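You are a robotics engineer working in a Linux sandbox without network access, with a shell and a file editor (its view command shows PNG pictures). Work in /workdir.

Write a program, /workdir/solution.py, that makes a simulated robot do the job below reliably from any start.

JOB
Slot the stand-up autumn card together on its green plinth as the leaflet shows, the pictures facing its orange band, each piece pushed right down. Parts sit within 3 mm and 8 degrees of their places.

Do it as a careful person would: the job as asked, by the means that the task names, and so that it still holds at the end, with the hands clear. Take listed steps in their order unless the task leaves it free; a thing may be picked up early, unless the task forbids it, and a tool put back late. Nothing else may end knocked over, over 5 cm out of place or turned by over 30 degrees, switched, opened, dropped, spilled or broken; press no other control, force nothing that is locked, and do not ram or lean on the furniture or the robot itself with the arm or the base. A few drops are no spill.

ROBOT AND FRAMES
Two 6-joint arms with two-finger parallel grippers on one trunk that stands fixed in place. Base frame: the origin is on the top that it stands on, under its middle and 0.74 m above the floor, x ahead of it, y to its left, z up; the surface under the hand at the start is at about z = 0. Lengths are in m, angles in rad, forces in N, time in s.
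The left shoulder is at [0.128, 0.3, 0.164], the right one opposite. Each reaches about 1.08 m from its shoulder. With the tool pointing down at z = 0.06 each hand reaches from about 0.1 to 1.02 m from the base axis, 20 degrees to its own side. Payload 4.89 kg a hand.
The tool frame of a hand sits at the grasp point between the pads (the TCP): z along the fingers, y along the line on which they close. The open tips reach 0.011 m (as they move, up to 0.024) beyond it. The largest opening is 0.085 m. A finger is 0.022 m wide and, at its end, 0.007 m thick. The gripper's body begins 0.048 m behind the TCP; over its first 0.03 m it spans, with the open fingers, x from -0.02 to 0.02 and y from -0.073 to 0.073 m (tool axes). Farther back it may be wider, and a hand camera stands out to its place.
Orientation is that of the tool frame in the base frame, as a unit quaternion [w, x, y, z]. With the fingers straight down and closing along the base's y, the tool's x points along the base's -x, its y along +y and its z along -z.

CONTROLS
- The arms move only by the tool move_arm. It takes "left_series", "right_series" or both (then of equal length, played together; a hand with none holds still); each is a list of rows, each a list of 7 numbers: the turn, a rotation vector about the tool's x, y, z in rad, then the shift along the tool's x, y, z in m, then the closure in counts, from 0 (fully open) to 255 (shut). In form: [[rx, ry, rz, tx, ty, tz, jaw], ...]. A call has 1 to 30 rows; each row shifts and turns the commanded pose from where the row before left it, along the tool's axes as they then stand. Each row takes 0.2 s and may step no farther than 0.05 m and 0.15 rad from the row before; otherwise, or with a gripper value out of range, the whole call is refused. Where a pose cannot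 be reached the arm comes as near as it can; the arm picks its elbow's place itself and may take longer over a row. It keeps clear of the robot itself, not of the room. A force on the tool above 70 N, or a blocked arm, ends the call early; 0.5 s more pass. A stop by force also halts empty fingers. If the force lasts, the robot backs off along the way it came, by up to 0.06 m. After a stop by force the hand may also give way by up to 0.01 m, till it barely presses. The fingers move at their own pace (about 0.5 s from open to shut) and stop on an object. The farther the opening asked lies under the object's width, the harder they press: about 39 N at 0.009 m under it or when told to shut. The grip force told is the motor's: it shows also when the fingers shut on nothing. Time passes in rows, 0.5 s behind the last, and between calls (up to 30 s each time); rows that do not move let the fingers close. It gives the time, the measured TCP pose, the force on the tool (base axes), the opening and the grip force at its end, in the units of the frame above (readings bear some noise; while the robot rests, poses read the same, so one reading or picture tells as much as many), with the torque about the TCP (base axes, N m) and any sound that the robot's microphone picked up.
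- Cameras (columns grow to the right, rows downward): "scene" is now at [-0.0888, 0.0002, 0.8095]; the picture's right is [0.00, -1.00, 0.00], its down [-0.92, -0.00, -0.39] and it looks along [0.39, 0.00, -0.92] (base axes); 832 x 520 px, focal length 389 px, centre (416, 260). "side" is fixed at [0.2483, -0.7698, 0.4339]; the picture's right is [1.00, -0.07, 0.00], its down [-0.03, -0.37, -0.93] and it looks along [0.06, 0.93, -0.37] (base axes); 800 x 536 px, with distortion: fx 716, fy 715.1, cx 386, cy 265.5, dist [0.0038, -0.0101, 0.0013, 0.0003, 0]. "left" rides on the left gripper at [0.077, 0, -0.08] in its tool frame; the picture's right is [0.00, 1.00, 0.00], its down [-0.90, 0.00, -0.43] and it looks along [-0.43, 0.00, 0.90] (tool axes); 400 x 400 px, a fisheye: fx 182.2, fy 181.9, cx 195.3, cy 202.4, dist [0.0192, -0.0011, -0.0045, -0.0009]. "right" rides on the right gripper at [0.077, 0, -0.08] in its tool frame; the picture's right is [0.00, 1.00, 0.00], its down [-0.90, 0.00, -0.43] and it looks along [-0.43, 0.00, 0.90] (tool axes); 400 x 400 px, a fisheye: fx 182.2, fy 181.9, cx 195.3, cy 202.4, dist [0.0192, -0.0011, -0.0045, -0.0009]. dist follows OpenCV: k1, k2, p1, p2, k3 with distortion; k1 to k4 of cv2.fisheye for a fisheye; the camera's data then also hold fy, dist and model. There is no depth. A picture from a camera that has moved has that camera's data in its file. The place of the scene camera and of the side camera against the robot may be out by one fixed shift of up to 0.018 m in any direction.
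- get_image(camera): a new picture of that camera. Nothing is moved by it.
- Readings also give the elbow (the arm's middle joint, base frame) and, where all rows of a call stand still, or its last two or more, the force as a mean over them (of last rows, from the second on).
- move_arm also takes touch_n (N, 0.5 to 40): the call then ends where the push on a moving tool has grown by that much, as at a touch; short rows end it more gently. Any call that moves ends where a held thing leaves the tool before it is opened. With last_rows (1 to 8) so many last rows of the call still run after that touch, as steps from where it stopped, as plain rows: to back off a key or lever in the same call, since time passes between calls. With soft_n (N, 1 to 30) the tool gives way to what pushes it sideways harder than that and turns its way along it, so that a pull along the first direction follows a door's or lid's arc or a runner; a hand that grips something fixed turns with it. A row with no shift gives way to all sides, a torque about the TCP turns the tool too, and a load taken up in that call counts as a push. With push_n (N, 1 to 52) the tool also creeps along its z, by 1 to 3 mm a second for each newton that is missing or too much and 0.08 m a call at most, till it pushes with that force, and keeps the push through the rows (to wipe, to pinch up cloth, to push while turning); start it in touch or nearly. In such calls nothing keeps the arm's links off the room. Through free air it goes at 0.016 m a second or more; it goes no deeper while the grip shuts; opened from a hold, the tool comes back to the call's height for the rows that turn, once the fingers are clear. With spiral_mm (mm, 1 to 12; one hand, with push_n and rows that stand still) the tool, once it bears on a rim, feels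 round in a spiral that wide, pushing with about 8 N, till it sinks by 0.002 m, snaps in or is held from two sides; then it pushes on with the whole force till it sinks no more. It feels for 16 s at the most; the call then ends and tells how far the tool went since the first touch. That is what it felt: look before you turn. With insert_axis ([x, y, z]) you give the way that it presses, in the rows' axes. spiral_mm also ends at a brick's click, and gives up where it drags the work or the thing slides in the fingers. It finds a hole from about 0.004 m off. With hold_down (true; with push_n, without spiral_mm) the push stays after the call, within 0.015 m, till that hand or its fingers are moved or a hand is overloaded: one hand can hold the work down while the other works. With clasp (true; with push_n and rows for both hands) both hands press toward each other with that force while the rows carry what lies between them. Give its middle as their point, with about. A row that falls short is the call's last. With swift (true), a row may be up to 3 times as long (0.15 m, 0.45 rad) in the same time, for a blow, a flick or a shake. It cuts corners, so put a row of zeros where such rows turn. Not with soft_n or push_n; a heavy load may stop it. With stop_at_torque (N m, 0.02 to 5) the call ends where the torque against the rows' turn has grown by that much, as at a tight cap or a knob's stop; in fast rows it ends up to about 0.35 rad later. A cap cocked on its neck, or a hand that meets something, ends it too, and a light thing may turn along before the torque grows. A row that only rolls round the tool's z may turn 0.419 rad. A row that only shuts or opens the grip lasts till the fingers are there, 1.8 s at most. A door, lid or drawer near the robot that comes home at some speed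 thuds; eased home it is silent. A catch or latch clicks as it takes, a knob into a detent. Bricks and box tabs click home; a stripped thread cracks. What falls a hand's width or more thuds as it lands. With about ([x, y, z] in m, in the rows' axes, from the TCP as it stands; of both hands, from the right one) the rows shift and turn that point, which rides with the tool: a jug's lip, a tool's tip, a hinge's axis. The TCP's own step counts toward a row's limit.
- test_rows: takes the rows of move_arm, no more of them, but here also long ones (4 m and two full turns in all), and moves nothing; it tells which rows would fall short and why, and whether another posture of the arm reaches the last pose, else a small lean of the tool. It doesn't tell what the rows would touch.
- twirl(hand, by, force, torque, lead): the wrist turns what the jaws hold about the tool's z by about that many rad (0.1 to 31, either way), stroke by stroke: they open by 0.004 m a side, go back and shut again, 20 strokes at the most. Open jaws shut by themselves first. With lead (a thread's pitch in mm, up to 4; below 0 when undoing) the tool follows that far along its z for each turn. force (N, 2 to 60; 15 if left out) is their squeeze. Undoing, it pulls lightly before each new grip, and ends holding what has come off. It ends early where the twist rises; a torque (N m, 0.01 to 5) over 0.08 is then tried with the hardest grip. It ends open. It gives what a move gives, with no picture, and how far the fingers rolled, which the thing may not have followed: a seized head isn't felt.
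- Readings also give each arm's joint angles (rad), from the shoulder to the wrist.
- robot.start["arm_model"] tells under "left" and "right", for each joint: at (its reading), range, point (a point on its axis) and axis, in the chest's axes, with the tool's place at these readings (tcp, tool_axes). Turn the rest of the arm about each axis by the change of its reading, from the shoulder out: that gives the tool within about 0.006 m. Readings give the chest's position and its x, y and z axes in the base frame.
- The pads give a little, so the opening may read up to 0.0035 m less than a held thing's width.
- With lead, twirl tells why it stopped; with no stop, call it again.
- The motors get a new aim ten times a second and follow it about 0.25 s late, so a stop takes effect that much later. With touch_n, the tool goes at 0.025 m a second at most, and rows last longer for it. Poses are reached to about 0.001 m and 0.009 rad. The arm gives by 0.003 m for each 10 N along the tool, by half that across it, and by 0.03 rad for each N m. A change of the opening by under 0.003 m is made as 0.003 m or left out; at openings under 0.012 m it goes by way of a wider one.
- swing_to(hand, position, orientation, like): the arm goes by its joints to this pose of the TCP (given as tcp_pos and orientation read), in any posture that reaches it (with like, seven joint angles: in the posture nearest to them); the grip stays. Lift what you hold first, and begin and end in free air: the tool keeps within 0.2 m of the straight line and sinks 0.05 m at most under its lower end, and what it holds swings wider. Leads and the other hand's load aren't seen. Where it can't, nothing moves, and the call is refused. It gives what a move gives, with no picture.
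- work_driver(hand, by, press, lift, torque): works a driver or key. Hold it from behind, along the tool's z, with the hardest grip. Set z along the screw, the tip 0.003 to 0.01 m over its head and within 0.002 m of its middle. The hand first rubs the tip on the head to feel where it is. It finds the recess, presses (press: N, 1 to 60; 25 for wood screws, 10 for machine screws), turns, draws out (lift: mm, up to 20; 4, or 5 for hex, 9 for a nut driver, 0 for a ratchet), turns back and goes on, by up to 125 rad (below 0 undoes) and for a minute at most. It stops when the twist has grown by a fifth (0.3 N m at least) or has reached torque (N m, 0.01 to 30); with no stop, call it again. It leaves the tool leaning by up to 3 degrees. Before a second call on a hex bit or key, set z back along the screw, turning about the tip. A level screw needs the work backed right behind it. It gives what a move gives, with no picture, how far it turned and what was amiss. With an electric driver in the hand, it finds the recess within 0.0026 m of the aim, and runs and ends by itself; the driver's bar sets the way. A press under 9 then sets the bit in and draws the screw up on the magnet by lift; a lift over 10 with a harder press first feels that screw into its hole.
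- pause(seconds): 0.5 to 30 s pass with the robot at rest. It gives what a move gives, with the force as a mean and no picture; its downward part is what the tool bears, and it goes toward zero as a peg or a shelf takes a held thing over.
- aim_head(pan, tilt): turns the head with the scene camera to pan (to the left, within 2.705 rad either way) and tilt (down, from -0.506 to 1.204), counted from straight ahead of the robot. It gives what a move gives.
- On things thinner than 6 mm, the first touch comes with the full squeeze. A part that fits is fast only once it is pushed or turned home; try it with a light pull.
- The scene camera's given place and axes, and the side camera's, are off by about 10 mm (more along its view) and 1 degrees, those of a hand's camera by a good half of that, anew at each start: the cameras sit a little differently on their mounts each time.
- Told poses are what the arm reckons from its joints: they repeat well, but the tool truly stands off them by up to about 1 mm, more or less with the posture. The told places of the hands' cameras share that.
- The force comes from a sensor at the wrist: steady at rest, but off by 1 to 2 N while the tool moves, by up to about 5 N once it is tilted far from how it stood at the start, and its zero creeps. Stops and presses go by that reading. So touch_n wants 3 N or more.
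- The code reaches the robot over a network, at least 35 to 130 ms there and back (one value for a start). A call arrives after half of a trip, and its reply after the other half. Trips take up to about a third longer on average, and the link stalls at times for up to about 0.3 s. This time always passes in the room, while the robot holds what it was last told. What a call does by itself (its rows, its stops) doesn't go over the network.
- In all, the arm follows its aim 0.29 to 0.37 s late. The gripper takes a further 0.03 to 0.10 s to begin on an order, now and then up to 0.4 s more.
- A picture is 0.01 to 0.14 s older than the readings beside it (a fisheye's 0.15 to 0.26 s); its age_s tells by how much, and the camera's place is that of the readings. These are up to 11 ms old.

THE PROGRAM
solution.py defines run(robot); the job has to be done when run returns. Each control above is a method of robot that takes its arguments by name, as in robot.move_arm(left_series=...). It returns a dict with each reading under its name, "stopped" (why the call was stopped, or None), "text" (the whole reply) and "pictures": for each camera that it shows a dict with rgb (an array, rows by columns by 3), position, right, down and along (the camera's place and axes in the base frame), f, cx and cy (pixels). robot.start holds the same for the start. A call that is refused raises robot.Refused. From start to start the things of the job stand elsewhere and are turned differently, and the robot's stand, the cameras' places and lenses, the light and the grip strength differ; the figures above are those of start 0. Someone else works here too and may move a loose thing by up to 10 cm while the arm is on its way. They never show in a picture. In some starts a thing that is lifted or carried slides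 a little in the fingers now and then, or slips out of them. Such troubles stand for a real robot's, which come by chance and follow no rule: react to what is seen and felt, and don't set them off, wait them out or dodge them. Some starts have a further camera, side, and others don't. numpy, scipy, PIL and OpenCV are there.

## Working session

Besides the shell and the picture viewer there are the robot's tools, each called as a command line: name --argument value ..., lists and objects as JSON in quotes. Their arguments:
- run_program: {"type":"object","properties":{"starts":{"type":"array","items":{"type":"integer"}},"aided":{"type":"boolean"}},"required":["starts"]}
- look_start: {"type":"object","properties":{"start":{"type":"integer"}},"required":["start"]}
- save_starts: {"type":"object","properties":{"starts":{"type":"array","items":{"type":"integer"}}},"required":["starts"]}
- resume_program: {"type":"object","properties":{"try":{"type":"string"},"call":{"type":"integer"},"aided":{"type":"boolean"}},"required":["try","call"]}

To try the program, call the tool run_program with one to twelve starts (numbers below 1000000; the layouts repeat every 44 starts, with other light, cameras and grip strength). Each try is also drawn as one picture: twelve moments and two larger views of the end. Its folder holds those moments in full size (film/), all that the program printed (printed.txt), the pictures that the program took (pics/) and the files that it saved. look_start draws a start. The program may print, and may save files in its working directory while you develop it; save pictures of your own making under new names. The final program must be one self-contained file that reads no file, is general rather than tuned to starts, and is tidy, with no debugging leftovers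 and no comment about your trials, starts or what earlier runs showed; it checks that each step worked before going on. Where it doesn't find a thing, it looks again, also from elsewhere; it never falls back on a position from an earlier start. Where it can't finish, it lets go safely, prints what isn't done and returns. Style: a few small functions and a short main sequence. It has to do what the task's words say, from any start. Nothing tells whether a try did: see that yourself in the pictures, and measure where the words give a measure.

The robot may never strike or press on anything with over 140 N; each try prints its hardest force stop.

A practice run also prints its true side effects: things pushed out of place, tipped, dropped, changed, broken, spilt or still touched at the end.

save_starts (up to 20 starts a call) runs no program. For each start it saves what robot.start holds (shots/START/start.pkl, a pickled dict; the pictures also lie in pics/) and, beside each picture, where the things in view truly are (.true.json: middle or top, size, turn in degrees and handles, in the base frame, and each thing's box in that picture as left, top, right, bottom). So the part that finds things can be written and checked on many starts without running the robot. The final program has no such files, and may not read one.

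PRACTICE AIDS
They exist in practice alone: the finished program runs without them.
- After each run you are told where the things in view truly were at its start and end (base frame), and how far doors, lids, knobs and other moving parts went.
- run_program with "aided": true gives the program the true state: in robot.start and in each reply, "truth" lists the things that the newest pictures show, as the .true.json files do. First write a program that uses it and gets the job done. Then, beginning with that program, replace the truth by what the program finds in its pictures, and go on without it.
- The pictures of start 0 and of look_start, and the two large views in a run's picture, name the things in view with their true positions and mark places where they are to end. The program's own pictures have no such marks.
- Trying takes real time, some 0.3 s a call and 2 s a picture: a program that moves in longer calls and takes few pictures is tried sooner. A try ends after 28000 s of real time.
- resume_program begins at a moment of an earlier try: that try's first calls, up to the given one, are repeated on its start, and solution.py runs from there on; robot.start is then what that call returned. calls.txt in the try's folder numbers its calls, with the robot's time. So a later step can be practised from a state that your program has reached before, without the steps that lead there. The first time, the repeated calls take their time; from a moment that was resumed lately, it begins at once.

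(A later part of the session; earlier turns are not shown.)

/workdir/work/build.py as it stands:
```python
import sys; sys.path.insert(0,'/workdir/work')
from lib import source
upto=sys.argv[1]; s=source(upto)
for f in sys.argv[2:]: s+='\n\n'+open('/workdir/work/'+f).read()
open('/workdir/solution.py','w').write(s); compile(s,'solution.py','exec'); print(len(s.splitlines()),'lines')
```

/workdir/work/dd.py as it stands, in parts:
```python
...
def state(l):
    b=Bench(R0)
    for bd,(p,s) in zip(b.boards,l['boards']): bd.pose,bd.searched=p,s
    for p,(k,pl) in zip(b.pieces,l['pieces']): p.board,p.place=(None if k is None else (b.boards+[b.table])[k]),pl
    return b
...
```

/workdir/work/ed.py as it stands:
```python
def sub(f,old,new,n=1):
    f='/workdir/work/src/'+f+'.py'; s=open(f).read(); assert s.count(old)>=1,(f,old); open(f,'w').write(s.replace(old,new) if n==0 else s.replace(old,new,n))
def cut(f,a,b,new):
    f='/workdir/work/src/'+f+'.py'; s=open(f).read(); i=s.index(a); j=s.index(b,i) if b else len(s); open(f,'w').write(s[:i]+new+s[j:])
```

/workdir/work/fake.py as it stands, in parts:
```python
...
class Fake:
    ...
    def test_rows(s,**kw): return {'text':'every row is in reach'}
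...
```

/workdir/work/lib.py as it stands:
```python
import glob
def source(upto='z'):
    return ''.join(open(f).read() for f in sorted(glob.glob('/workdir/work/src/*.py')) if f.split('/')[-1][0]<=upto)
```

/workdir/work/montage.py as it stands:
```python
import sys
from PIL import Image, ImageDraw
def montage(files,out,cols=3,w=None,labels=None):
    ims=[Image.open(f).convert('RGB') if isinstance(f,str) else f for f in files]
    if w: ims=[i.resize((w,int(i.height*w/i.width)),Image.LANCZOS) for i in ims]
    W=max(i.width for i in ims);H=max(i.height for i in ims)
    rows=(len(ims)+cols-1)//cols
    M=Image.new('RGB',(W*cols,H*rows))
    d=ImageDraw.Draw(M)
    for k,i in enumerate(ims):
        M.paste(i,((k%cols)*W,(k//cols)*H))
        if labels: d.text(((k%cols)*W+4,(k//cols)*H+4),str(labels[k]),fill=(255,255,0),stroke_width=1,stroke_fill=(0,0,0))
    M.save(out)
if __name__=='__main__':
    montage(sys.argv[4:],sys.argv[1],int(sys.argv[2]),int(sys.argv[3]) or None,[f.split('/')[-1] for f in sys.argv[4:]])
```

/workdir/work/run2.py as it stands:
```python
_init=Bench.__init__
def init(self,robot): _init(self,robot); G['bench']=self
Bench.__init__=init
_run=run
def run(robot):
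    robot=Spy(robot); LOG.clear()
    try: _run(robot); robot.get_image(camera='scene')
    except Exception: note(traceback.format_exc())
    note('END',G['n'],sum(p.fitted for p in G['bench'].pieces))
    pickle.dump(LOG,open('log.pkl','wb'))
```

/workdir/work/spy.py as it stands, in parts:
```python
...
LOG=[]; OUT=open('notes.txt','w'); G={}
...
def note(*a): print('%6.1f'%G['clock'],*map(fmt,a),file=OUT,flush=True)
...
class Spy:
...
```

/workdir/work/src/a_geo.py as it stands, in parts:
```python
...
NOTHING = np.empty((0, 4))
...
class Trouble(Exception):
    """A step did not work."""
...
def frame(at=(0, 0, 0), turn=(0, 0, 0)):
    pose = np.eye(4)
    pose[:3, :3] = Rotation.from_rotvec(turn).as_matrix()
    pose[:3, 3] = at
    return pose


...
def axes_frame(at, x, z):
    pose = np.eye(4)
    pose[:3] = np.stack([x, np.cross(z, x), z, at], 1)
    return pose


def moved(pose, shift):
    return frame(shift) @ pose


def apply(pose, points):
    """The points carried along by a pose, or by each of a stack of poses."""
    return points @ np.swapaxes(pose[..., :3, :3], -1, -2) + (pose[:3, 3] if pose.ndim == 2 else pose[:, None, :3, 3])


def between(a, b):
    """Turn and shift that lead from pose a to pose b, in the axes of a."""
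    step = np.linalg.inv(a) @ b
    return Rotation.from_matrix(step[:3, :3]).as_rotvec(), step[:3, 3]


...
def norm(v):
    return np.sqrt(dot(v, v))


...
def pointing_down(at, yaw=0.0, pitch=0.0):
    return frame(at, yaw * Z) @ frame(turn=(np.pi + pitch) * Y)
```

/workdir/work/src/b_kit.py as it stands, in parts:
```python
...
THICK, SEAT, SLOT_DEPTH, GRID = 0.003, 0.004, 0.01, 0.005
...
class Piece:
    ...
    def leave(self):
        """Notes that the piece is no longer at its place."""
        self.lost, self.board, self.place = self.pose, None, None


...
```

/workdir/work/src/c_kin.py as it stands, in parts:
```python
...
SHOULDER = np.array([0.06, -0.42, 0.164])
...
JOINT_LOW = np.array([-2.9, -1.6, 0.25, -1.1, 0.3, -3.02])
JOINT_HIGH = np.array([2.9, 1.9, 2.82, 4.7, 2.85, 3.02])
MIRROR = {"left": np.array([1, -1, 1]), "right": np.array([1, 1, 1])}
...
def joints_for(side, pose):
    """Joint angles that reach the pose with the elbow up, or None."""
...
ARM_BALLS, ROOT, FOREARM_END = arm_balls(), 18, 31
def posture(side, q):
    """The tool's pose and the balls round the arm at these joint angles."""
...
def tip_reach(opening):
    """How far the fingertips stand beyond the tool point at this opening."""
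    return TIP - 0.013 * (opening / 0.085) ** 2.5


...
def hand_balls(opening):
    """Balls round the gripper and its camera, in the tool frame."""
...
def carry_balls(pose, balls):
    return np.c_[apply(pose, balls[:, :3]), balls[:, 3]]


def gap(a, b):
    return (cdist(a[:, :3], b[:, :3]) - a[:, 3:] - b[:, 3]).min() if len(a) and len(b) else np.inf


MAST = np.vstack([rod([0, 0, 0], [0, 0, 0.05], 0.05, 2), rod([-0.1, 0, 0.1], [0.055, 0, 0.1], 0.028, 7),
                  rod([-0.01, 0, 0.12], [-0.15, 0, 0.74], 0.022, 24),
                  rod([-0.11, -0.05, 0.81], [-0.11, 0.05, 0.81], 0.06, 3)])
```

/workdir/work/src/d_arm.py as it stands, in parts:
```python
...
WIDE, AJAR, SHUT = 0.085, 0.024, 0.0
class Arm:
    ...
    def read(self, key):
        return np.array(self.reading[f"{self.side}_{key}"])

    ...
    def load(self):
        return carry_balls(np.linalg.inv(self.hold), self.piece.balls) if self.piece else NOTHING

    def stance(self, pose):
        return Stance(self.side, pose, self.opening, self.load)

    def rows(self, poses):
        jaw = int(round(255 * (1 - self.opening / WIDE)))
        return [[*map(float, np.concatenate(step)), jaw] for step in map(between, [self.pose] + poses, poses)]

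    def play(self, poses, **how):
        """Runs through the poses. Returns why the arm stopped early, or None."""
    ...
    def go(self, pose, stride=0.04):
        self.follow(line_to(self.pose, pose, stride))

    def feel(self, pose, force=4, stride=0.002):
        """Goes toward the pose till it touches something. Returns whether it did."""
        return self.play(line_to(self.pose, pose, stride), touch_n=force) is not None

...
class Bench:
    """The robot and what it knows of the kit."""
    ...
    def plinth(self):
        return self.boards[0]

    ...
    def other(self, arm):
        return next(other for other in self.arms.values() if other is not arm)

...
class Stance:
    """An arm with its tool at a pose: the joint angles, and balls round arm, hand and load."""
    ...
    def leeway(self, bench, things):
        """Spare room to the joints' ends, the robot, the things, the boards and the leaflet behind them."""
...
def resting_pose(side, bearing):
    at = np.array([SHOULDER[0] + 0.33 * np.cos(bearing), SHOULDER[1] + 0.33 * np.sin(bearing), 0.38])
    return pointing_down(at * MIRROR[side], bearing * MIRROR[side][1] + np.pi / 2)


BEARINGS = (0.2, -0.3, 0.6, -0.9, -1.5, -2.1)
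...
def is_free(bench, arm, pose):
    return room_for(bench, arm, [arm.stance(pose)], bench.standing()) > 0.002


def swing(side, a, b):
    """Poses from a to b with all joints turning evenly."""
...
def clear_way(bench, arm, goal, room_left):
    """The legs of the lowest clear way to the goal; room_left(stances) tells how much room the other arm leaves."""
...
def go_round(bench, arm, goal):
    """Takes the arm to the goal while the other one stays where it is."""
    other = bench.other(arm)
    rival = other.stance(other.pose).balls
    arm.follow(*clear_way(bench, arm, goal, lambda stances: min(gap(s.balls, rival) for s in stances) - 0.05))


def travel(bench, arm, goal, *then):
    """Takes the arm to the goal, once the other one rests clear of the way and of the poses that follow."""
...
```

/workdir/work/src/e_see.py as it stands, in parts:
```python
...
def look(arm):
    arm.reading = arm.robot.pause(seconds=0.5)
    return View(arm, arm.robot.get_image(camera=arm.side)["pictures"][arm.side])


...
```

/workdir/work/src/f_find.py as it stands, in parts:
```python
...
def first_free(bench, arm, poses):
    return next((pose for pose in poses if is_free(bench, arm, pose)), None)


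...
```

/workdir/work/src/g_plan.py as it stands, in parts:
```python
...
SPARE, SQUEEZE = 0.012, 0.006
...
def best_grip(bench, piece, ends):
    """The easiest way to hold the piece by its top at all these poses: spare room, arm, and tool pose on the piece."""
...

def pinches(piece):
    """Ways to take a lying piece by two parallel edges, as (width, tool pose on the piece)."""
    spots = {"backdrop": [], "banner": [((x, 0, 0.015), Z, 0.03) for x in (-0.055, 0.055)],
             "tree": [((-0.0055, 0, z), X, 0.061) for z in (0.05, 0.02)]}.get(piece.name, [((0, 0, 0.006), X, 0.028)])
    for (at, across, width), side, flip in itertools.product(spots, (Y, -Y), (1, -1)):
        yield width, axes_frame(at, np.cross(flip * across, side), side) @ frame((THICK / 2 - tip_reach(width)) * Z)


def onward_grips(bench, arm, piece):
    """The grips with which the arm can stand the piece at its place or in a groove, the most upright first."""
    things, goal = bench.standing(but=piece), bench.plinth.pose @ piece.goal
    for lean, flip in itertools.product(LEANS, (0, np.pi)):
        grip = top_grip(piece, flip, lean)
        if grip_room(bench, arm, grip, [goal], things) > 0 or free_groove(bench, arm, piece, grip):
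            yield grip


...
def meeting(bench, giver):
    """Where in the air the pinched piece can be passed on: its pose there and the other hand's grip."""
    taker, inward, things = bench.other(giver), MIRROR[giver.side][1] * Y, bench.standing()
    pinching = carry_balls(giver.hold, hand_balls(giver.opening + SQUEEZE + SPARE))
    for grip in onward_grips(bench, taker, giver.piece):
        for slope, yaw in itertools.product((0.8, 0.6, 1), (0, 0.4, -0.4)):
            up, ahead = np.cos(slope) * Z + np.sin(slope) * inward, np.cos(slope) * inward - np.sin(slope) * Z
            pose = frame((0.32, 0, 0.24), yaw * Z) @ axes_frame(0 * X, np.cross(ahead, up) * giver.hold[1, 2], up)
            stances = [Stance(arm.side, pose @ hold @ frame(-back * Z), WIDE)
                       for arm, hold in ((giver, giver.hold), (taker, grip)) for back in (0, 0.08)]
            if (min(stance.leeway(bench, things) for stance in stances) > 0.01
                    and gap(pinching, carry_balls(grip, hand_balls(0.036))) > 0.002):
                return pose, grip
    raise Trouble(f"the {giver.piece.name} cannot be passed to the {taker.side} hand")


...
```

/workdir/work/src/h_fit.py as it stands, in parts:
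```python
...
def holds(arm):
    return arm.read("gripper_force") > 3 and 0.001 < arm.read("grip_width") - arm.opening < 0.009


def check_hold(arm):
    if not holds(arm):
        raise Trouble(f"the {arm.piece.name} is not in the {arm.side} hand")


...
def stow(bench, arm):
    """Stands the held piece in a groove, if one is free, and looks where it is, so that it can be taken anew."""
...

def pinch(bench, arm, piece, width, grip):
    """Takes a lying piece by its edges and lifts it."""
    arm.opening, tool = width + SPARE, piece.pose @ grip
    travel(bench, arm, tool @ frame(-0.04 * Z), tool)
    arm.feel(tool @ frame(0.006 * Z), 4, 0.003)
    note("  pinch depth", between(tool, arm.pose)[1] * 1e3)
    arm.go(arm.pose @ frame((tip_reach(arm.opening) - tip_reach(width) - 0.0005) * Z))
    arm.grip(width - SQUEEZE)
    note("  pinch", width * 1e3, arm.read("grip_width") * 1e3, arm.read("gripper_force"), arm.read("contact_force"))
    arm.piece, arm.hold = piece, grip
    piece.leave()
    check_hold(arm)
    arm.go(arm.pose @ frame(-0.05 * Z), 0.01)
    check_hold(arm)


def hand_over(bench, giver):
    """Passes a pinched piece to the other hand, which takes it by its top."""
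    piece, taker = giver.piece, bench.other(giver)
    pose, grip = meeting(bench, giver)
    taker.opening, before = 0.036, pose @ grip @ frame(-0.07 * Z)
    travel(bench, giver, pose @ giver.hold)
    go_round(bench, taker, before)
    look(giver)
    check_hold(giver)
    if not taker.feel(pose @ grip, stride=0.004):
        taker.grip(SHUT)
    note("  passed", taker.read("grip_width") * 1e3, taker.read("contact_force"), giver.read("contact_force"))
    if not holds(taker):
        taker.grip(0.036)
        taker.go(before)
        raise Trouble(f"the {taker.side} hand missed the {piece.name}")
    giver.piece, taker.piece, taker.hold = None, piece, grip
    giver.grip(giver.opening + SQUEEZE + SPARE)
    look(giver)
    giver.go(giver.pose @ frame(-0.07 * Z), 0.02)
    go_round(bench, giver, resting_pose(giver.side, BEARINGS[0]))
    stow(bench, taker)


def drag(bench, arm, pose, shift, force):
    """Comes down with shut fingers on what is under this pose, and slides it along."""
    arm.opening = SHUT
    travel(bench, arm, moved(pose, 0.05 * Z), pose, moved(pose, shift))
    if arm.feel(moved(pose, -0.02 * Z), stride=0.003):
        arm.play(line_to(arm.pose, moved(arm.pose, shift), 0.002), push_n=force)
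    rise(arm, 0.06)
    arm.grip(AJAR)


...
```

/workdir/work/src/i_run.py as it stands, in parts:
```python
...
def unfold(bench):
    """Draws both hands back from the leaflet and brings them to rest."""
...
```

resume_program --try "017_start9" --call 255 --aided true

```text
start 9: the program ran to its end; ended at 763 s after 191 calls; force stops 0; side effects: none; picture: runs/022_start9/film.png
truly, at the start (base frame, m): green slotted plinth middle [0.235, -0.032, 0.007], turned 164.0 degrees; yellow birch leaf cut-out middle [0.346, -0.232, 0.046], turned -82.0 degrees; red maple leaf cut-out middle [0.246, 0.244, 0.044], turned -111.0 degrees; green beech leaf cut-out middle [0.356, -0.307, 0.047], turned -82.0 degrees; acorn cut-out middle [0.207, -0.251, 0.029], turned -82.0 degrees; acorn cut-out middle [0.287, -0.317, 0.029], turned -82.0 degrees; pumpkin cut-out middle [0.278, 0.328, 0.031], turned -111.0 degrees; toadstool cut-out middle [0.277, -0.242, 0.031], turned -82.0 degrees; woodgrain backdrop middle [0.43, 0.221, 0.053], turned -111.0 degrees; tree panel middle [0.396, 0.294, 0.063], turned -111.0 degrees; tree panel middle [0.359, 0.2, 0.063], turned -111.0 degrees; greeting banner middle [0.318, 0.264, 0.02], turned -111.0 degrees; leaflet middle [0.613, -0.137, 0.133], turned -89.0 degrees; blue birch mask middle [0.446, -0.418, 0.016], turned -65.0 degrees; small slotted holder middle [0.281, -0.278, 0.008], turned -82.0 degrees; blue large acorn mask middle [0.388, -0.438, 0.016], turned -105.0 degrees
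truly, at the end (base frame, m): green slotted plinth middle [0.235, -0.032, 0.007], turned 164.0 degrees; yellow birch leaf cut-out middle [0.346, -0.232, 0.046], turned -82.0 degrees; red maple leaf cut-out middle [0.246, 0.244, 0.044], turned -111.0 degrees; green beech leaf cut-out middle [0.356, -0.308, 0.047], turned -82.0 degrees; acorn cut-out middle [0.207, -0.251, 0.029], turned -82.0 degrees; acorn cut-out middle [0.38, -0.126, 0.002], turned 28.0 degrees; pumpkin cut-out middle [0.278, 0.328, 0.031], turned -111.0 degrees; toadstool cut-out middle [0.277, -0.242, 0.031], turned -82.0 degrees; woodgrain backdrop middle [0.43, 0.221, 0.053], turned -111.0 degrees; tree panel middle [0.396, 0.294, 0.063], turned -111.0 degrees; tree panel middle [0.359, 0.2, 0.063], turned -111.0 degrees; greeting banner middle [0.318, 0.264, 0.02], turned -111.0 degrees; small slotted holder middle [0.281, -0.278, 0.008], turned -82.0 degrees; leaflet middle [0.613, -0.137, 0.133], turned -89.0 degrees; blue birch mask middle [0.446, -0.418, 0.016], turned -65.0 degrees; blue large acorn mask middle [0.388, -0.438, 0.016], turned -105.0 degrees
```

```bash
cd /workdir; cat runs/022_start9/notes.txt | cut -c8-100 | grep -v "OFF\|touch\|STOP" | sed 's/\[.*\] s/s/; s/g \([0-9.]*\) \[.*/g \1/'
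```

```text
  truth [0.368, -0.131, 0.002] 27.00 90
  truth [0.368, -0.131, 0.002] 27.00 90
    close z -0.4 w 28.0 g 11.6
    lift z -3.5 w 21.6 g 0.2 stopped in row 1 (
RESULT (0, 0, 0.006) (0.028, 0.006) False
  truth [0.371, -0.129, 0.002] 27.00 90
    close z -0.3 w 28.0 g 12.0
    zeros z -30.5 w 28.0 g 11.8
    side z -30.9 w 28.0 g 11.4
    turn z -30.8 w 28.0 g 11.6
    up z -80.6 w 28.0 g 11.9
    down z -30.1 w 28.0 g 11.8
    updown0 z -30.7 w 28.0 g 11.3
       [0.371, -0.128, 0.032] 27.00 90 [0.03, 0.034]
RESULT (0, 0, 0.006) (0.028, 0.006) True
  truth [0.371, -0.128, 0.002] 27.00 90
    close z -0.4 w 28.0 g 11.4
    zeros z -30.7 w 28.0 g 11.4
    side z -30.9 w 28.0 g 11.9
    turn z -31.0 w 28.0 g 11.8
    up z -80.7 w 28.0 g 11.0
    down z -30.1 w 28.0 g 12.2
    updown0 z -31.5 w 28.0 g 11.5
       [0.372, -0.128, 0.033] 27.00 90 [0.031, 0.035]
RESULT (0, 0, 0.006) (0.028, 0.006) True
  truth [0.371, -0.129, 0.002] 27.00 90
    close z -0.4 w 28.0 g 10.7
    lift z -3.6 w 22.1 g 0.1 stopped in row 1 (
RESULT (0, 0, 0.006) (0.028, 0.006) False
  truth [0.373, -0.127, 0.002] 29.00 90
    close z -0.3 w 28.0 g 11.9
    zeros z -29.8 w 28.0 g 11.6
    side z -30.0 w 28.0 g 11.2
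    turn z -29.7 w 28.0 g 11.5
    up z -80.1 w 28.0 g 11.7
    down z -30.1 w 28.0 g 11.6
    updown0 z -29.7 w 28.0 g 11.9
       [0.374, -0.127, 0.031] 29.00 90 [0.03, 0.033]
RESULT (0, 0, 0.006) (0.028, 0.006) True
  truth [0.374, -0.128, 0.002] 29.00 90
    close z -0.4 w 28.0 g 11.6
    zeros z -30.4 w 28.0 g 11.5
    side z -30.6 w 28.0 g 12.0
    turn z -30.4 w 21.6 g 0.1 stopped in row 8 (
RESULT (0, 0, 0.006) (0.028, 0.006) False
  truth [0.379, -0.124, 0.002] 34.00 90
    close z -0.5 w 25.6 g 9.5
    zeros z -29.9 w 25.6 g 9.9
    side z -29.7 w 25.6 g 9.9
    turn z -29.9 w 25.6 g 9.5
    up z -80.3 w 25.6 g 8.9
    down z -30.1 w 25.6 g 9.6
    updown0 z -29.7 w 25.6 g 9.0
       [0.378, -0.124, 0.031] 34.00 90 [0.029, 0.033]
RESULT (0, 0, 0.031) (0.026, 0.006) True
  truth [0.378, -0.124, 0.002] 33.00 90
    close z -0.5 w 25.6 g 12.2
    zeros z -29.4 w 25.6 g 11.4
    side z -29.6 w 25.6 g 12.0
    turn z -29.4 w 25.6 g 11.1
    up z -79.5 w 25.6 g 11.2
    down z -29.0 w 25.6 g 11.7
    updown0 z -29.3 w 25.6 g 11.6
       [0.379, -0.124, 0.03] 34.00 90 [0.029, 0.032]
RESULT (0, 0, 0.031) (0.026, 0.006) True
  truth [0.379, -0.125, 0.002] 34.00 90
    close z -0.3 w 25.6 g 9.1
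    zeros z -30.1 w 25.6 g 8.7
    side z -29.4 w 25.6 g 9.5
    turn z -29.9 w 25.6 g 9.7
    up z -80.4 w 25.6 g 9.2
    down z -29.3 w 25.6 g 9.0
    updown0 z -29.9 w 25.6 g 8.8
       [0.378, -0.124, 0.031] 35.00 90 [0.029, 0.033]
RESULT (0, 0, 0.031) (0.026, 0.006) True
  truth [0.379, -0.125, 0.002] 34.00 90
    close z -0.4 w 25.6 g 8.8
    zeros z -29.1 w 25.6 g 9.2
    side z -29.3 w 25.6 g 8.6
    turn z -28.7 w 25.3 g 8.9
    up z -79.3 w 25.3 g 8.5
    down z -29.2 w 25.3 g 8.7
    updown0 z -29.0 w 25.3 g 9.0
       [0.378, -0.125, 0.03] 28.00 89 [0.028, 0.032]
RESULT (0, 0, 0.031) (0.026, 0.006) True
  truth [0.378, -0.126, 0.002] 29.00 90
    close z -0.7 w 25.6 g 9.6
    zeros z -29.2 w 25.6 g 9.5
    side z -29.2 w 25.6 g 10.0
    turn z -29.1 w 25.6 g 9.8
    up z -79.8 w 25.6 g 9.1
    down z -28.8 w 25.6 g 9.7
    updown0 z -29.2 w 25.6 g 9.6
       [0.378, -0.127, 0.03] 29.00 90 [0.029, 0.032]
RESULT (0, 0, 0.031) (0.026, 0.006) True
  truth [0.379, -0.126, 0.002] 29.00 90
    close z -0.6 w 25.6 g 9.0
    zeros z -29.6 w 25.6 g 9.0
    side z -29.8 w 25.6 g 9.5
    turn z -29.8 w 25.6 g 9.3
    up z -79.8 w 25.6 g 10.5
    down z -29.8 w 25.6 g 9.3
    updown0 z -29.5 w 25.6 g 9.3
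       [0.379, -0.127, 0.031] 28.00 90 [0.029, 0.032]
RESULT (0, 0, 0.031) (0.026, 0.006) True
```

```bash
cd /workdir/work; python - <<'E'
from ed import *
cut('g_plan','def pinches(piece):','def onward_grips','''def pinches(piece):
    """Ways to take a lying piece by its edges, as (width, tool pose on the piece)."""
    xs = piece.rim[np.abs(piece.rim[:, 2] - 0.64 * piece.height) < 0.011, 0]
    spots = [(((xs.min() + xs.max()) / 2, 0, 0.64 * piece.height), X, np.ptp(xs))]
    if piece.name == "banner":
        spots = [((x, 0, piece.height / 2), Z, piece.height) for x in (-0.055, 0.055)]
    for (at, across, width), side, flip in itertools.product(spots, (Y, -Y), (1, -1)):
        if width + SPARE < WIDE:
            yield width, axes_frame(at, np.cross(flip * across, side), side) @ frame((THICK / 2 - tip_reach(width)) * Z)


''')
sub('g_plan','giver.opening + SQUEEZE + SPARE))\n    for grip','giver.opening + SQUEEZE))\n    for grip')
sub('g_plan','hand_balls(0.036))) > 0.002','hand_balls(AJAR))) > -0.003')
cut('h_fit','def pinch(bench','def drag(','''def pinch(bench, arm, piece, width, grip):
    """Takes a lying piece by its edges, with the fingertips sliding on the ground, and lifts it."""
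    arm.opening, tool = width + SPARE, piece.pose @ grip
    travel(bench, arm, tool @ frame(-0.04 * Z), tool)
    how = {"push_n": 3} if arm.feel(tool @ frame(0.006 * Z), 4, 0.003) else {}
    note("  pinch depth", between(tool, arm.pose)[1] * 1e3)
    piece.leave()
    if between(tool, arm.pose)[1][2] < -0.003:
        raise Trouble(f"the fingers met something on their way to the {piece.name}")
    for arm.opening in (width + 0.004, width - SQUEEZE):
        arm.play([arm.pose] * 4, **how)
    note("  pinch", width * 1e3, arm.read("grip_width") * 1e3, arm.read("gripper_force"), arm.read("contact_force"))
    arm.piece, arm.hold = piece, grip
    check_hold(arm)
    arm.go(arm.pose @ frame(-0.05 * Z), 0.01)
    check_hold(arm)


def hand_over(bench, giver):
    """Passes a pinched piece to the other hand, which takes it by its top."""
    piece, taker = giver.piece, bench.other(giver)
    pose, grip = meeting(bench, giver)
    taker.opening, before = AJAR, pose @ grip @ frame(-0.05 * Z)
    travel(bench, giver, pose @ giver.hold)
    go_round(bench, taker, before)
    look(giver)
    for hold in (moved(grip, shift * X) for shift in (0, 0.002, -0.002)):
        check_hold(giver)
        if not taker.feel(pose @ hold, stride=0.004):
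            taker.grip(SHUT)
        note("  passed", taker.read("grip_width") * 1e3, taker.read("contact_force"), giver.read("contact_force"), between(pose @ hold, taker.pose)[1] * 1e3)
        if holds(taker):
            break
        taker.grip(AJAR)
        taker.go(before, 0.02)
    else:
        raise Trouble(f"the {taker.side} hand missed the {piece.name}")
    giver.piece, taker.piece, taker.hold = None, piece, hold
    giver.grip(giver.opening + SQUEEZE + SPARE)
    look(giver)
    giver.go(giver.pose @ frame(-0.07 * Z), 0.02)
    go_round(bench, giver, resting_pose(giver.side, BEARINGS[0]))
    stow(bench, taker)


''')
E
cat > x6.py <<'E'
_take=take
def take(bench,arm,piece,grip):
    _take(bench,arm,piece,grip)
    if piece.name in FLAT and not hasattr(piece,'tried'):
        piece.tried=True
        rng=np.random.default_rng(len(LOG)); best=None
        for _ in range(600):
            x,y,yaw,s=rng.uniform(0.15,0.4),rng.uniform(-0.5,0.5),rng.uniform(0,6.28),rng.choice([-1,1])
            pose=frame((x,y,0.012),yaw*Z)@frame(turn=s*0.7*X)
            flat=frame((x,y,0.03),yaw*Z)@frame(turn=s*1.57*X)
            b=carry_balls(flat,piece.balls); b[:,2]=0.01
            c=min(np.min([norm(np.maximum(np.abs(apply(np.linalg.inv(bd.pose),b[:,:3]))-[*bd.size/2,1],0)) for bd in bench.boards]),0.03)
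            if best and c<=best[0]: continue
            if all(is_free(bench,arm,moved(pose@arm.hold,u*Z)) for u in (0.02,0.1)): best=(c,pose)
        if best:
            travel(bench,arm,moved(best[1]@arm.hold,0.08*Z)); arm.go(best[1]@arm.hold); arm.grip(0.05)
            arm.go(arm.pose@frame(-0.06*Z))
            raise Trouble('test drop of the '+piece.name)
FLAT=('acorn','pumpkin','toadstool','birch','maple','beech','tree','banner')
E
python build.py z spy.py run2.py x6.py; python - <<'E'
import pickle,numpy as np
L=pickle.load(open('../runs/017_start17/log.pkl','rb'))
print([(l['n'],l['side']) for l in L if 90<l['n']<115])
E
sed -n 98,108p ../runs/017_start17/calls.txt; grep -n "" ../runs/017_start17/printed.txt | head -3; ls ../runs/017_start17
```

```text
1767 lines
[(94, 'left'), (98, 'left'), (102, 'left'), (114, 'right')]
98 153.6 s get_image
99 154.8 s move_arm
100 155.7 s move_arm
101 156.8 s pause
102 156.9 s get_image
103 172.8 s move_arm
104 173.7 s move_arm
105 179.4 s move_arm
106 180.6 s pause
107 181.7 s move_arm
108 182.8 s pause
1:the right arm did not arrive: out of reach
2:test drop of the acorn
3:the acorn is not in the right hand
calls.txt
film
film.png
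log.pkl
notes.txt
pics
printed.txt
solution.py
```

```bash
cd /workdir/work; cat dd.py | head -40; cat > t31.py <<'E'
from dd import *
L=pickle.load(open('../runs/017_start17/log.pkl','rb'))
l=[l for l in L if l['n']<=114][-1]
print(l['reading']['right_tcp_pos'])
l0=[l for l in L if l['n']<=102][-1]
print({k:np.round(v,3) for k,v in l0['reading'].items() if 'right_' in k and ('tcp' in k or 'orient' in k or 'joint' in k)})
l1=[l for l in L if l['side']=='right' and l['n']<=102][-1]
print(l1['n'],{k:np.round(v,3) for k,v in l1['reading'].items() if 'right_' in k and ('tcp' in k or 'orient' in k or 'joint' in k)})
E
python t31.py
```

```text
# the practice drops, offline
import sys,pickle,glob,time; sys.path.insert(0,'/workdir/work')
from lib import source; exec(source())
from montage import montage
from PIL import Image
note=lambda *a:None
np.set_printoptions(precision=2,suppress=True,linewidth=170)
class R0: start={}
def state(l):
    b=Bench(R0)
    for bd,(p,s) in zip(b.boards,l['boards']): bd.pose,bd.searched=p,s
    for p,(k,pl) in zip(b.pieces,l['pieces']): p.board,p.place=(None if k is None else (b.boards+[b.table])[k]),pl
    return b
def view_of(l,b=None):
    a=Arm(R0,l['side']); a.reading=l['reading']; a.opening=l['opening']; a.mount=l['mount']
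    if b and l['piece'] is not None: a.piece,a.hold=b.pieces[l['piece']],l['hold']
    return View(a,l['picture'])
def drops(pat='016*'):
    for f in sorted(glob.glob(f'/workdir/runs/{pat}/drops.pkl')):
        L=pickle.load(open(f.replace('drops','log'),'rb'))
        for i,d in enumerate(pickle.load(open(f,'rb'))):
            d['id']='%s.%d'%(f.split('/')[3][9:],i); d['L']=L
            yield d
def crop(v,c,half=60,size=180,overlay=None):
    u=v.pixels(np.array(c,float)); x0,y0=int(u[0])-half,int(u[1])-half; k=size/(2*half)
    im=np.array(Image.fromarray(v.lens['rgb']).crop((x0,y0,x0+2*half,y0+2*half)).resize((size,size),Image.BICUBIC))
    for pts in overlay or []:
        for q in (v.pixels(pts)-[x0,y0]+0.5)*k-0.5: cv2.circle(im,(int(round(q[0])),int(round(q[1]))),0 if size<250 else 1,(255,0,255),-1)
    return Image.fromarray(im)
if __name__=='__main__':
    ims=[];lab=[]
    for d in drops():
        ims.append(crop(view_of(d['L'][d['first']+1]),d['truth']['centre'])); lab.append(d['id'])
    montage(ims,'/tmp/m.png',7,None,lab)
[0.3269, -0.2002, 0.2598]
{'right_tcp_pos': array([ 0.38, -0.35,  0.38]), 'right_orientation': array([ 0.  ,  0.77, -0.63,  0.  ]), 'right_joint angles': array([-0.21, -0.45,  0.  ,  1.83,  1.38,  1.57, -1.99])}
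84 {'right_tcp_pos': array([ 0.13, -0.16,  0.16]), 'right_orientation': array([ 0.  , -0.71,  0.71,  0.  ]), 'right_joint angles': array([ 0.79, -0.61,  0.  ,  2.47,  1.86,  1.57, -0.78])}
```

```bash
cd /workdir/work; cat > t31.py <<'E'
from dd import *
L=pickle.load(open('../runs/017_start17/log.pkl','rb'))
l0=[l for l in L if l['n']<=102][-1]
l=[l for l in L if l['n']>=138][0]
b=state(l)
for a in b.arms.values(): a.reading=l0['reading']; a.calibrated=True
print([a.opening for a in b.arms.values()])
p=b.pieces[0]; room,arm,grip=best_grip(b,p,[p.pose,b.plinth.pose@p.goal]); arm.opening=AJAR
poses = [moved(p.pose @ frame(y * Y) @ grip, z * Z) for z in (0.07, 0.1, 0.14) for y in (-0.05, 0.05, 0)]
goal=first_free(b,arm,poses); print(goal)
legs=clear_way(b,arm,goal,lambda s:1)
for leg in legs:
    print('leg')
    for q in leg: print(joints_for('right',q),q[:3,3],round(arm.stance(q).leeway(b,NOTHING),3))
for l in L:
    if 102<l['n']<140: print(l['n'],l['side'],np.array(l['reading']['right_tcp_pos']),np.array(l['reading']['right_joint angles']))
E
python t31.py; python -c "
from PIL import Image
print(Image.open('../runs/017_start17/film.png').size)"; ls ../runs/017_start17/pics | head -3;  ls ../runs/017_start17/pics | wc -l
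```

```text
[0.085, 0.085]
(1280, 1000)
000_left.json
000_left.png
000_right.json
550Traceback (most recent call last):
  File "/workdir/work/t31.py", line 8, in <module>
    p=b.pieces[0]; room,arm,grip=best_grip(b,p,[p.pose,b.plinth.pose@p.goal]); arm.opening=AJAR
                                                ^^^^^^
  File "<string>", line 177, in pose
AttributeError: 'NoneType' object has no attribute 'pose'
```

```bash
cd /workdir/work; sed -i "s/l=\[l for l in L if l\['n'\]>=138\]\[0\]/l=[l for l in L if l['n']>=104][0]/" t31.py; python t31.py
```

```text
[0.085, 0.085]
[[-0.    1.    0.    0.21]
 [ 1.    0.   -0.   -0.27]
 [-0.    0.   -1.    0.12]
 [ 0.    0.    0.    1.  ]]
leg
[-0.21 -0.45  1.83  1.38  1.58 -1.98] [ 0.38 -0.35  0.38] 0.143
leg
[-0.2  -0.46  1.86  1.39  1.58 -1.84] [ 0.38 -0.35  0.37] 0.143
[-0.19 -0.48  1.89  1.41  1.57 -1.69] [ 0.37 -0.34  0.36] 0.144
[-0.18 -0.5   1.92  1.42  1.57 -1.55] [ 0.36 -0.34  0.35] 0.145
[-0.17 -0.51  1.95  1.44  1.57 -1.4 ] [ 0.36 -0.33  0.34] 0.147
[-0.15 -0.53  1.99  1.45  1.57 -1.26] [ 0.35 -0.33  0.33] 0.148
[-0.14 -0.55  2.02  1.47  1.57 -1.11] [ 0.34 -0.33  0.32] 0.151
[-0.13 -0.57  2.05  1.48  1.57 -0.97] [ 0.34 -0.32  0.31] 0.154
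[-0.12 -0.58  2.08  1.5   1.57 -0.82] [ 0.33 -0.32  0.31] 0.157
[-0.11 -0.6   2.11  1.51  1.57 -0.68] [ 0.32 -0.31  0.3 ] 0.16
[-0.1  -0.62  2.15  1.53  1.57 -0.53] [ 0.32 -0.31  0.29] 0.151
[-0.08 -0.63  2.18  1.54  1.57 -0.38] [ 0.31 -0.31  0.28] 0.139
[-0.07 -0.65  2.21  1.56  1.57 -0.24] [ 0.3  -0.3   0.27] 0.125
[-0.06 -0.67  2.24  1.57  1.57 -0.09] [ 0.3  -0.3   0.25] 0.112
[-0.05 -0.68  2.27  1.59  1.57  0.05] [ 0.29 -0.3   0.24] 0.101
[-0.04 -0.7   2.3   1.6   1.57  0.2 ] [ 0.28 -0.29  0.23] 0.089
[-0.02 -0.72  2.34  1.62  1.57  0.34] [ 0.27 -0.29  0.22] 0.08
[-0.01 -0.74  2.37  1.63  1.57  0.49] [ 0.27 -0.29  0.21] 0.072
[-0.   -0.75  2.4   1.65  1.57  0.63] [ 0.26 -0.29  0.2 ] 0.066
[ 0.01 -0.77  2.43  1.66  1.57  0.78] [ 0.25 -0.28  0.19] 0.062
[ 0.02 -0.79  2.46  1.68  1.57  0.92] [ 0.25 -0.28  0.18] 0.054
[ 0.04 -0.8   2.5   1.69  1.57  1.07] [ 0.24 -0.28  0.17] 0.042
[ 0.05 -0.82  2.53  1.71  1.57  1.21] [ 0.23 -0.28  0.16] 0.031
[ 0.06 -0.84  2.56  1.72  1.57  1.36] [ 0.22 -0.28  0.15] 0.02
[ 0.07 -0.86  2.59  1.74  1.57  1.51] [ 0.22 -0.27  0.14] 0.01
[ 0.08 -0.87  2.62  1.75  1.57  1.65] [ 0.21 -0.27  0.12] 0.003
leg
[ 0.08 -0.87  2.62  1.75  1.57  1.65] [ 0.21 -0.27  0.12] 0.003
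114 right [ 0.33 -0.2   0.26] [ 0.29 -0.41  0.    2.11  1.7   1.57  0.29]
118 right [ 0.33 -0.    0.26] [ 0.73 -0.01  0.    1.8   1.79  1.57  0.73]
124 left [ 0.38 -0.35  0.38] [-0.22 -0.44  0.    1.82  1.38  1.57 -1.99]
130 right [ 0.31 -0.27  0.12] [ 0.04 -0.48  0.    2.51  2.03  1.57  1.61]
139 right [ 0.24 -0.08  0.1 ] [ 0.71 -0.1   0.    2.36  2.26  1.57  0.27]
```

```bash
cd /workdir/work; cp ../solution.py /tmp/sol_x6.py; grep -n "test_rows" *.py | head; sed -n 1,40p probe.py | cut -c1-200
```

```text
exp5.py:9:        try: r=robot.test_rows(**{h+'_series':[[*map(float,Rot.from_matrix(R.T@R1).as_rotvec()),*map(float,R.T@(p1-p)),180]]})
exp6.py:7:        try: t=robot.test_rows(**{h+'_series':[[*map(float,Rot.from_matrix(R.T@R1).as_rotvec()),0,0,0,180],[0,0,0,*map(float,R1.T@(p1-p)),180]]})['text']
fake.py:24:    def test_rows(s,**kw): return {'text':'every row is in reach'}
import pickle,re,glob
for f in ('a_geo','c_kin'): exec(open(f'work/src/{f}.py').read())
np.set_printoptions(precision=3,suppress=True,linewidth=160)
from collections import defaultdict
JOINT_LOW-=0.1; JOINT_HIGH+=0.1
out=pickle.load(open(glob.glob('runs/010*/probe.pkl')[0],'rb')); D=defaultdict(list)
for h,p,R,p1,t,J in out:
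    m=re.search(r'row (\d): (.*?); short by ([\d.]+) m and ([\d.]+)',t)
    why=m.group(2) if m else 'ok'
    if m and m.group(1)=='1': continue
    s=float(m.group(3)) if m else 0
    T=np.eye(4); T[:3,:3]=R; T[:3,3]=p1-s*unit(p1-p)
    q=joints_for(h,T)
    if q is None: D[why].append(None); continue
    _,near,far=posture(h,q); assert np.allclose(_,T,atol=1e-6)
    hb=carry_balls(T,hand_balls(0.025)); o='left' if h=='right' else 'right'
    To,n2,f2=posture(o,np.delete(J[o+'_joint angles'],2)); other=np.vstack([n2,f2,carry_balls(To,hand_balls(0.025))])
    al=np.vstack([near,far,hb])
    g=dict(hand_near=gap(hb,near),wrist_near=gap(far[9:],near),hand_fore=gap(hb,far[:11]),mast=gap(al,MAST),other=gap(al,other))
    k=min(g,key=g.get); D[(why,k)].append(round(g[k]*1e3))
for k,v in D.items(): print(k,sorted(v) if None not in v else v)
```

```bash
cd /workdir/work; cat > x7.py <<'E'
import re
def run(robot):
    robot=Spy(robot); G['bench']=b=Bench(robot); unfold(b); rng=np.random.default_rng(1); out=[]
    for side in ('right','left'):
        arm=b.arms[side]; n=0
        while n<110:
            q=np.array([rng.uniform(-0.4,1.3),0,0,0,0,0]); r=rng.uniform(0.1,0.3); a=rng.uniform(-0.2,1.6)
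            at=np.array([SHOULDER[0]+r*np.cos(a),SHOULDER[1]+r*np.sin(a),rng.uniform(0.04,0.2)])*MIRROR[side]
            pose=pointing_down(at,rng.uniform(0,6.28),rng.choice([0,0,0,rng.uniform(-0.6,0.6)]))
            s=Stance(side,pose)
            if s.q is None or at[0]<0.1: continue
            g=gap(s.balls[FOREARM_END:],s.balls[:ROOT]); lim=np.minimum(s.q-JOINT_LOW,JOINT_HIGH-s.q).min()
            if not 0.015<g<0.06 or lim<0 or gap(s.balls,MAST)<0.01: continue
            poses=swing(side,arm.pose,pose)
            if len(poses)>30: continue
            arm.opening=AJAR; n+=1
            t=robot.test_rows(**{side+'_series':arm.rows(poses)})['text']
            d=cdist(s.balls[FOREARM_END:,:3],s.balls[:ROOT,:3])-s.balls[FOREARM_END:,3:]-s.balls[:ROOT,3]; i,j=np.unravel_index(d.argmin(),d.shape)
            out.append((side,pose,poses,t)); note(side,'%.1f'%(g*1e3),i,j,len(poses),s.q,t[:200].replace('\n',' '))
    pickle.dump(out,open('probe.pkl','wb'))
E
python build.py z spy.py x7.py
```

```text
1756 lines
```

run_program --starts '[17]'

```text
start 17: the program ran to its end; ended at 49 s after 228 calls; force stops 0; side effects: none; picture: runs/023_start17/film.png
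truly, at the start (base frame, m): green slotted plinth middle [0.292, -0.01, 0.007], turned 25.0 degrees; yellow birch leaf cut-out middle [0.329, -0.197, 0.046], turned -90.0 degrees; red maple leaf cut-out middle [0.189, 0.229, 0.044], turned -98.0 degrees; green beech leaf cut-out middle [0.329, -0.273, 0.047], turned -90.0 degrees; acorn cut-out middle [0.189, -0.197, 0.029], turned -90.0 degrees; acorn cut-out middle [0.259, -0.273, 0.029], turned -90.0 degrees; pumpkin cut-out middle [0.201, 0.318, 0.031], turned -98.0 degrees; toadstool cut-out middle [0.259, -0.197, 0.031], turned -90.0 degrees; woodgrain backdrop middle [0.373, 0.249, 0.053], turned -98.0 degrees; tree panel middle [0.323, 0.312, 0.063], turned -98.0 degrees; tree panel middle [0.31, 0.213, 0.063], turned -98.0 degrees; greeting banner middle [0.254, 0.265, 0.02], turned -98.0 degrees; leaflet middle [0.546, 0.0, 0.133], turned -88.0 degrees; large slotted holder middle [0.284, 0.261, 0.008], turned -98.0 degrees; blue birch mask middle [0.396, -0.368, 0.016], turned -65.0 degrees; small slotted holder middle [0.259, -0.233, 0.008], turned -90.0 degrees
truly, at the end (base frame, m): green slotted plinth middle [0.292, -0.01, 0.007], turned 25.0 degrees; yellow birch leaf cut-out middle [0.329, -0.197, 0.046], turned -90.0 degrees; red maple leaf cut-out middle [0.189, 0.229, 0.044], turned -98.0 degrees; green beech leaf cut-out middle [0.329, -0.273, 0.047], turned -90.0 degrees; acorn cut-out middle [0.189, -0.197, 0.029], turned -90.0 degrees; acorn cut-out middle [0.259, -0.273, 0.029], turned -90.0 degrees; pumpkin cut-out middle [0.201, 0.318, 0.031], turned -98.0 degrees; toadstool cut-out middle [0.259, -0.197, 0.031], turned -90.0 degrees; woodgrain backdrop middle [0.373, 0.249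, 0.053], turned -98.0 degrees; tree panel middle [0.323, 0.312, 0.063], turned -98.0 degrees; tree panel middle [0.31, 0.213, 0.063], turned -98.0 degrees; greeting banner middle [0.254, 0.265, 0.02], turned -98.0 degrees; blue birch mask middle [0.396, -0.368, 0.016], turned -65.0 degrees; blue large acorn mask middle [0.338, -0.388, 0.016], turned -105.0 degrees; blue beech mask middle [0.39, -0.416, 0.016], turned -80.0 degrees; blue small acorn mask middle [0.336, -0.448, 0.016], turned -80.0 degrees
```

```bash
cd /workdir; grep -v "in reach" runs/023_start17/notes.txt | sort -k3 -n | tail -22 | cut -c8-230; grep -c "in reach" runs/023_start17/notes.txt;  grep "in reach" runs/023_start17/notes.txt | sort -k3 -n | head -5 | cut -c8-120
```

```text
right 29.7 30 7 26 [ 0.5 -1.   2.5  1.5  1.6  1.7] right hand would fall short: row 25, 26 (row 25: the arm would meet the robot's body; short by 0.009 m and 0.087 rad; no clear posture reaches the last pose from here; it d
right 30.2 21 7 7 [ 0.  -1.   2.6  1.6  1.5 -1.2] right hand would fall short: row 7 (row 7: the arm would meet the robot's body; short by 0.015 m and 0.017 rad; no clear posture reaches the last pose from here; it does wit
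left 30.6 22 7 8 [-0.5 -0.9  2.7  1.8  1.6  1.9] left hand would fall short: row 8 (row 8: the arm would meet the robot's body; short by 0.022 m and 0.07 rad; no clear posture reaches the last pose from here; it does with t
left 30.7 22 6 10 [ 0.6 -0.9  2.7  1.7  1.6  1. ] left hand would fall short: row 10 (row 10: the arm would meet the robot's body; short by 0.013 m and 0.035 rad; no clear posture reaches the last pose from here; it does wi
right 31.2 22 6 8 [-0.7 -0.9  2.7  1.8  1.6 -1.9] right hand would fall short: row 8 (row 8: the arm would meet the robot's body; short by 0.015 m and 0.035 rad; no clear posture reaches the last pose from here; it does wit
left 31.3 31 7 18 [ 0.  -1.   2.6  1.6  1.6 -1.1] left hand would fall short: row 18 (row 18: the arm would meet the robot's body; short by 0.012 m and 0.087 rad; no clear posture reaches the last pose from here; it does wi
left 31.6 31 5 26 [-0.4 -1.   2.7  1.8  1.6 -2.6] left hand would fall short: row 26 (row 26: the arm would meet the robot's body; short by 0.008 m and 0.07 rad; no clear posture reaches the last pose from here; it does wit
left 32.1 0 3 21 [-0.6 -0.8  2.8  1.9  1.6 -1.9] left hand would fall short: row 21 (row 21: the arm would meet the robot's body; short by 0.017 m and 0.122 rad; no clear posture reaches the last pose from here; it does wit
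right 32.1 31 7 26 [ 0.6 -0.9  2.6  1.7  1.6  1.8] right hand would fall short: row 25, 26 (row 25: the arm would meet the robot's body; short by 0.011 m and 0.07 rad; no clear posture reaches the last pose from here; it do
left 32.2 22 7 10 [ 0.6 -0.9  2.7  1.8  1.6  2.2] left hand would fall short: row 10 (row 10: the arm would meet the robot's body; short by 0.007 m and 0.0 rad; no clear posture reaches the last pose from here; it does with
right 32.3 30 4 27 [ 0.9 -0.9  2.6  1.6  2.   1.8] right hand would fall short: row 27 (row 27: the arm would meet the robot's body; short by 0.005 m and 0.052 rad; no clear posture reaches the last pose from here; it does 
left 32.4 31 7 24 [ 0.4 -0.9  2.6  1.7  1.6 -1.5] left hand would fall short: row 23, 24 (row 23: the arm would meet the robot's body; short by 0.008 m and 0.07 rad; no clear posture reaches the last pose from here; it does
left 32.6 34 4 20 [ 0.3 -0.8  2.7  1.9  1.6 -1.1] left hand would fall short: row 20 (row 20: the arm would meet the robot's body; short by 0.004 m and 0.035 rad; no clear posture reaches the last pose from here; it does wi
right 33.5 26 7 21 [-0.5 -0.7  2.4  1.3  1.3  0.5] right hand would fall short: row 21 (row 21: the arm would meet the robot's body; short by 0.006 m and 0.07 rad; no clear posture reaches the last pose from here; it does w
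left 34.3 21 6 7 [ 0.1 -1.   2.5  1.5  1.6  1.1] left hand would fall short: row 7 (row 7: the arm would meet the robot's body; short by 0.013 m and 0.017 rad; no clear posture reaches the last pose from here; it does with 
left 34.6 31 6 20 [-0.4 -0.8  2.7  1.9  1.6 -1.7] left hand would fall short: row 20 (row 20: the arm would meet the robot's body; short by 0.007 m and 0.052 rad; no clear posture reaches the last pose from here; it does wi
right 39.5 31 7 28 [ 0.1 -0.9  2.6  1.7  1.6  2. ] right hand would fall short: row 28 (row 28: the arm would meet the robot's body; short by 0.011 m and 0.122 rad; no clear posture reaches the last pose from here; it does 
left 39.6 22 6 7 [-0.3 -0.9  2.6  1.7  1.6  1.6] left hand would fall short: row 7 (row 7: the arm would meet the robot's body; short by 0.008 m and 0.017 rad; no clear posture reaches the last pose from here; it does with 
right 40.1 20 7 9 [-0.3 -1.   2.5  1.4  1.6 -0.9] right hand would fall short: row 9 (row 9: the arm would meet the robot's body; short by 0.007 m and 0.035 rad; no clear posture reaches the last pose from here; it does wit
left 40.2 31 7 18 [-0.7 -0.9  2.6  1.6  1.6 -1.5] left hand would fall short: row 18 (row 18: the arm would meet the robot's body; short by 0.008 m and 0.052 rad; no clear posture reaches the last pose from here; it does wi
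right 40.6 30 6 22 [ 0.2 -1.   2.5  1.5  1.6  1.2] right hand would fall short: row 22 (row 22: the arm would meet the robot's body; short by 0.005 m and 0.052 rad; no clear posture reaches the last pose from here; it does 
right 41.0 29 6 29 [ 0.1 -1.   2.4  1.4  1.7  2.2] right hand would fall short: row 29 (row 29: the arm would meet the robot's body; short by 0.01 m and 0.14 rad; no clear posture reaches the last pose from here; it does wi
150
right 16.4 34 5 11 [-0.5 -0.8  2.7  1.9  1.6 -0.8] every row is in reach
left 16.6 34 6 10 [-0.8 -0.5  2.7  2.   1.6 -0.3] every row is in reach
right 19.9 34 6 14 [-0.1 -0.8  2.6  1.9  1.6 -0. ] every row is in reach
left 20.4 34 7 8 [-0.4 -0.8  2.7  1.9  1.6  0.6] every row is in reach
right 21.0 34 7 17 [ 0.3 -0.8  2.6  1.9  1.6  0.4] every row is in reach
```

```bash
cd /workdir/work; cat > t32.py <<'E'
from dd import *
out=pickle.load(open('../runs/023_start17/probe.pkl','rb'))
ok=np.array(['in reach' in o[3] for o in out])
def sep(f,name):
    g=np.array([f(o[0],o[1]) for o in out])*1e3
    t=g[~ok].max(); print(name,'fail max',np.sort(g[~ok])[-6:],'ok min',np.sort(g[ok])[:6],'ok lost',(g[ok]<t).sum(),'of',ok.sum())
def base(side,pose): return posture(side,joints_for(side,pose))[1]
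def mk(hb):
    def f(side,pose):
        b=base(side,pose); return gap(np.vstack([b[FOREARM_END:],carry_balls(pose,hb)]),b[:ROOT])
    return f
sep(mk(hand_balls(AJAR)),'ajar'); sep(mk(hand_balls(AJAR)[:-2]),'ajar nocam'); sep(mk(hand_balls(WIDE)[:-2]),'wide nocam');sep(mk(hand_balls(0.05)[:-2]),'50 nocam')
from scipy.optimize import differential_evolution
B=[(base(o[0],o[1]),o[1]) for o in out]
def gaps(v):
    hb=np.array([(0,s*v[0],v[1],v[2]) for s in(1,-1)]+[(0,s*v[3],v[4],v[5]) for s in(1,-1)])
    return np.array([min(gap(carry_balls(p,hb),b[:ROOT]),gap(b[FOREARM_END:],b[:ROOT])-v[6]) for b,p in B])
def cost(v):
    g=gaps(v)*1e3; return np.sum(np.maximum(g[~ok]+1,0)*3)+np.sum(np.maximum(1-g[ok],0))
r=differential_evolution(cost,[(0,.07),(-.1,0),(.02,.09),(0,.07),(-.06,.02),(.01,.08),(0,.05)],maxiter=60,popsize=8,seed=1,polish=False); print(r.x*1e3,r.fun)
g=gaps(r.x)*1e3; print(np.sort(g[~ok])[-6:],np.sort(g[ok])[:12])
E
timeout 500 python t32.py
```

```text
ajar fail max [39.55 39.62 40.1  40.19 40.58 41.03] ok min [16.37 16.55 19.88 20.39 20.96 21.65] ok lost 54 of 150
ajar nocam fail max [39.55 39.62 40.1  40.19 40.58 41.03] ok min [27.83 28.09 28.94 29.22 29.83 30.29] ok lost 33 of 150
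wide nocam fail max [25.96 26.18 26.23 26.82 26.85 26.86] ok min [15.13 16.01 18.7  20.88 20.9  21.87] ok lost 9 of 150
50 nocam fail max [31.46 31.73 33.76 34.56 34.58 35.15] ok min [23.94 25.05 25.52 25.59 26.01 26.98] ok lost 17 of 150
[ 55.24 -57.7   47.42  54.43  -3.57  29.62  28.37] 39.29408885865632
[-1.29 -1.23 -0.96 -0.93 -0.84 -0.67] [-7.66 -7.35 -6.69 -6.1  -1.71 -0.23  0.11  0.57  0.57  2.22  2.43  2.46]
```

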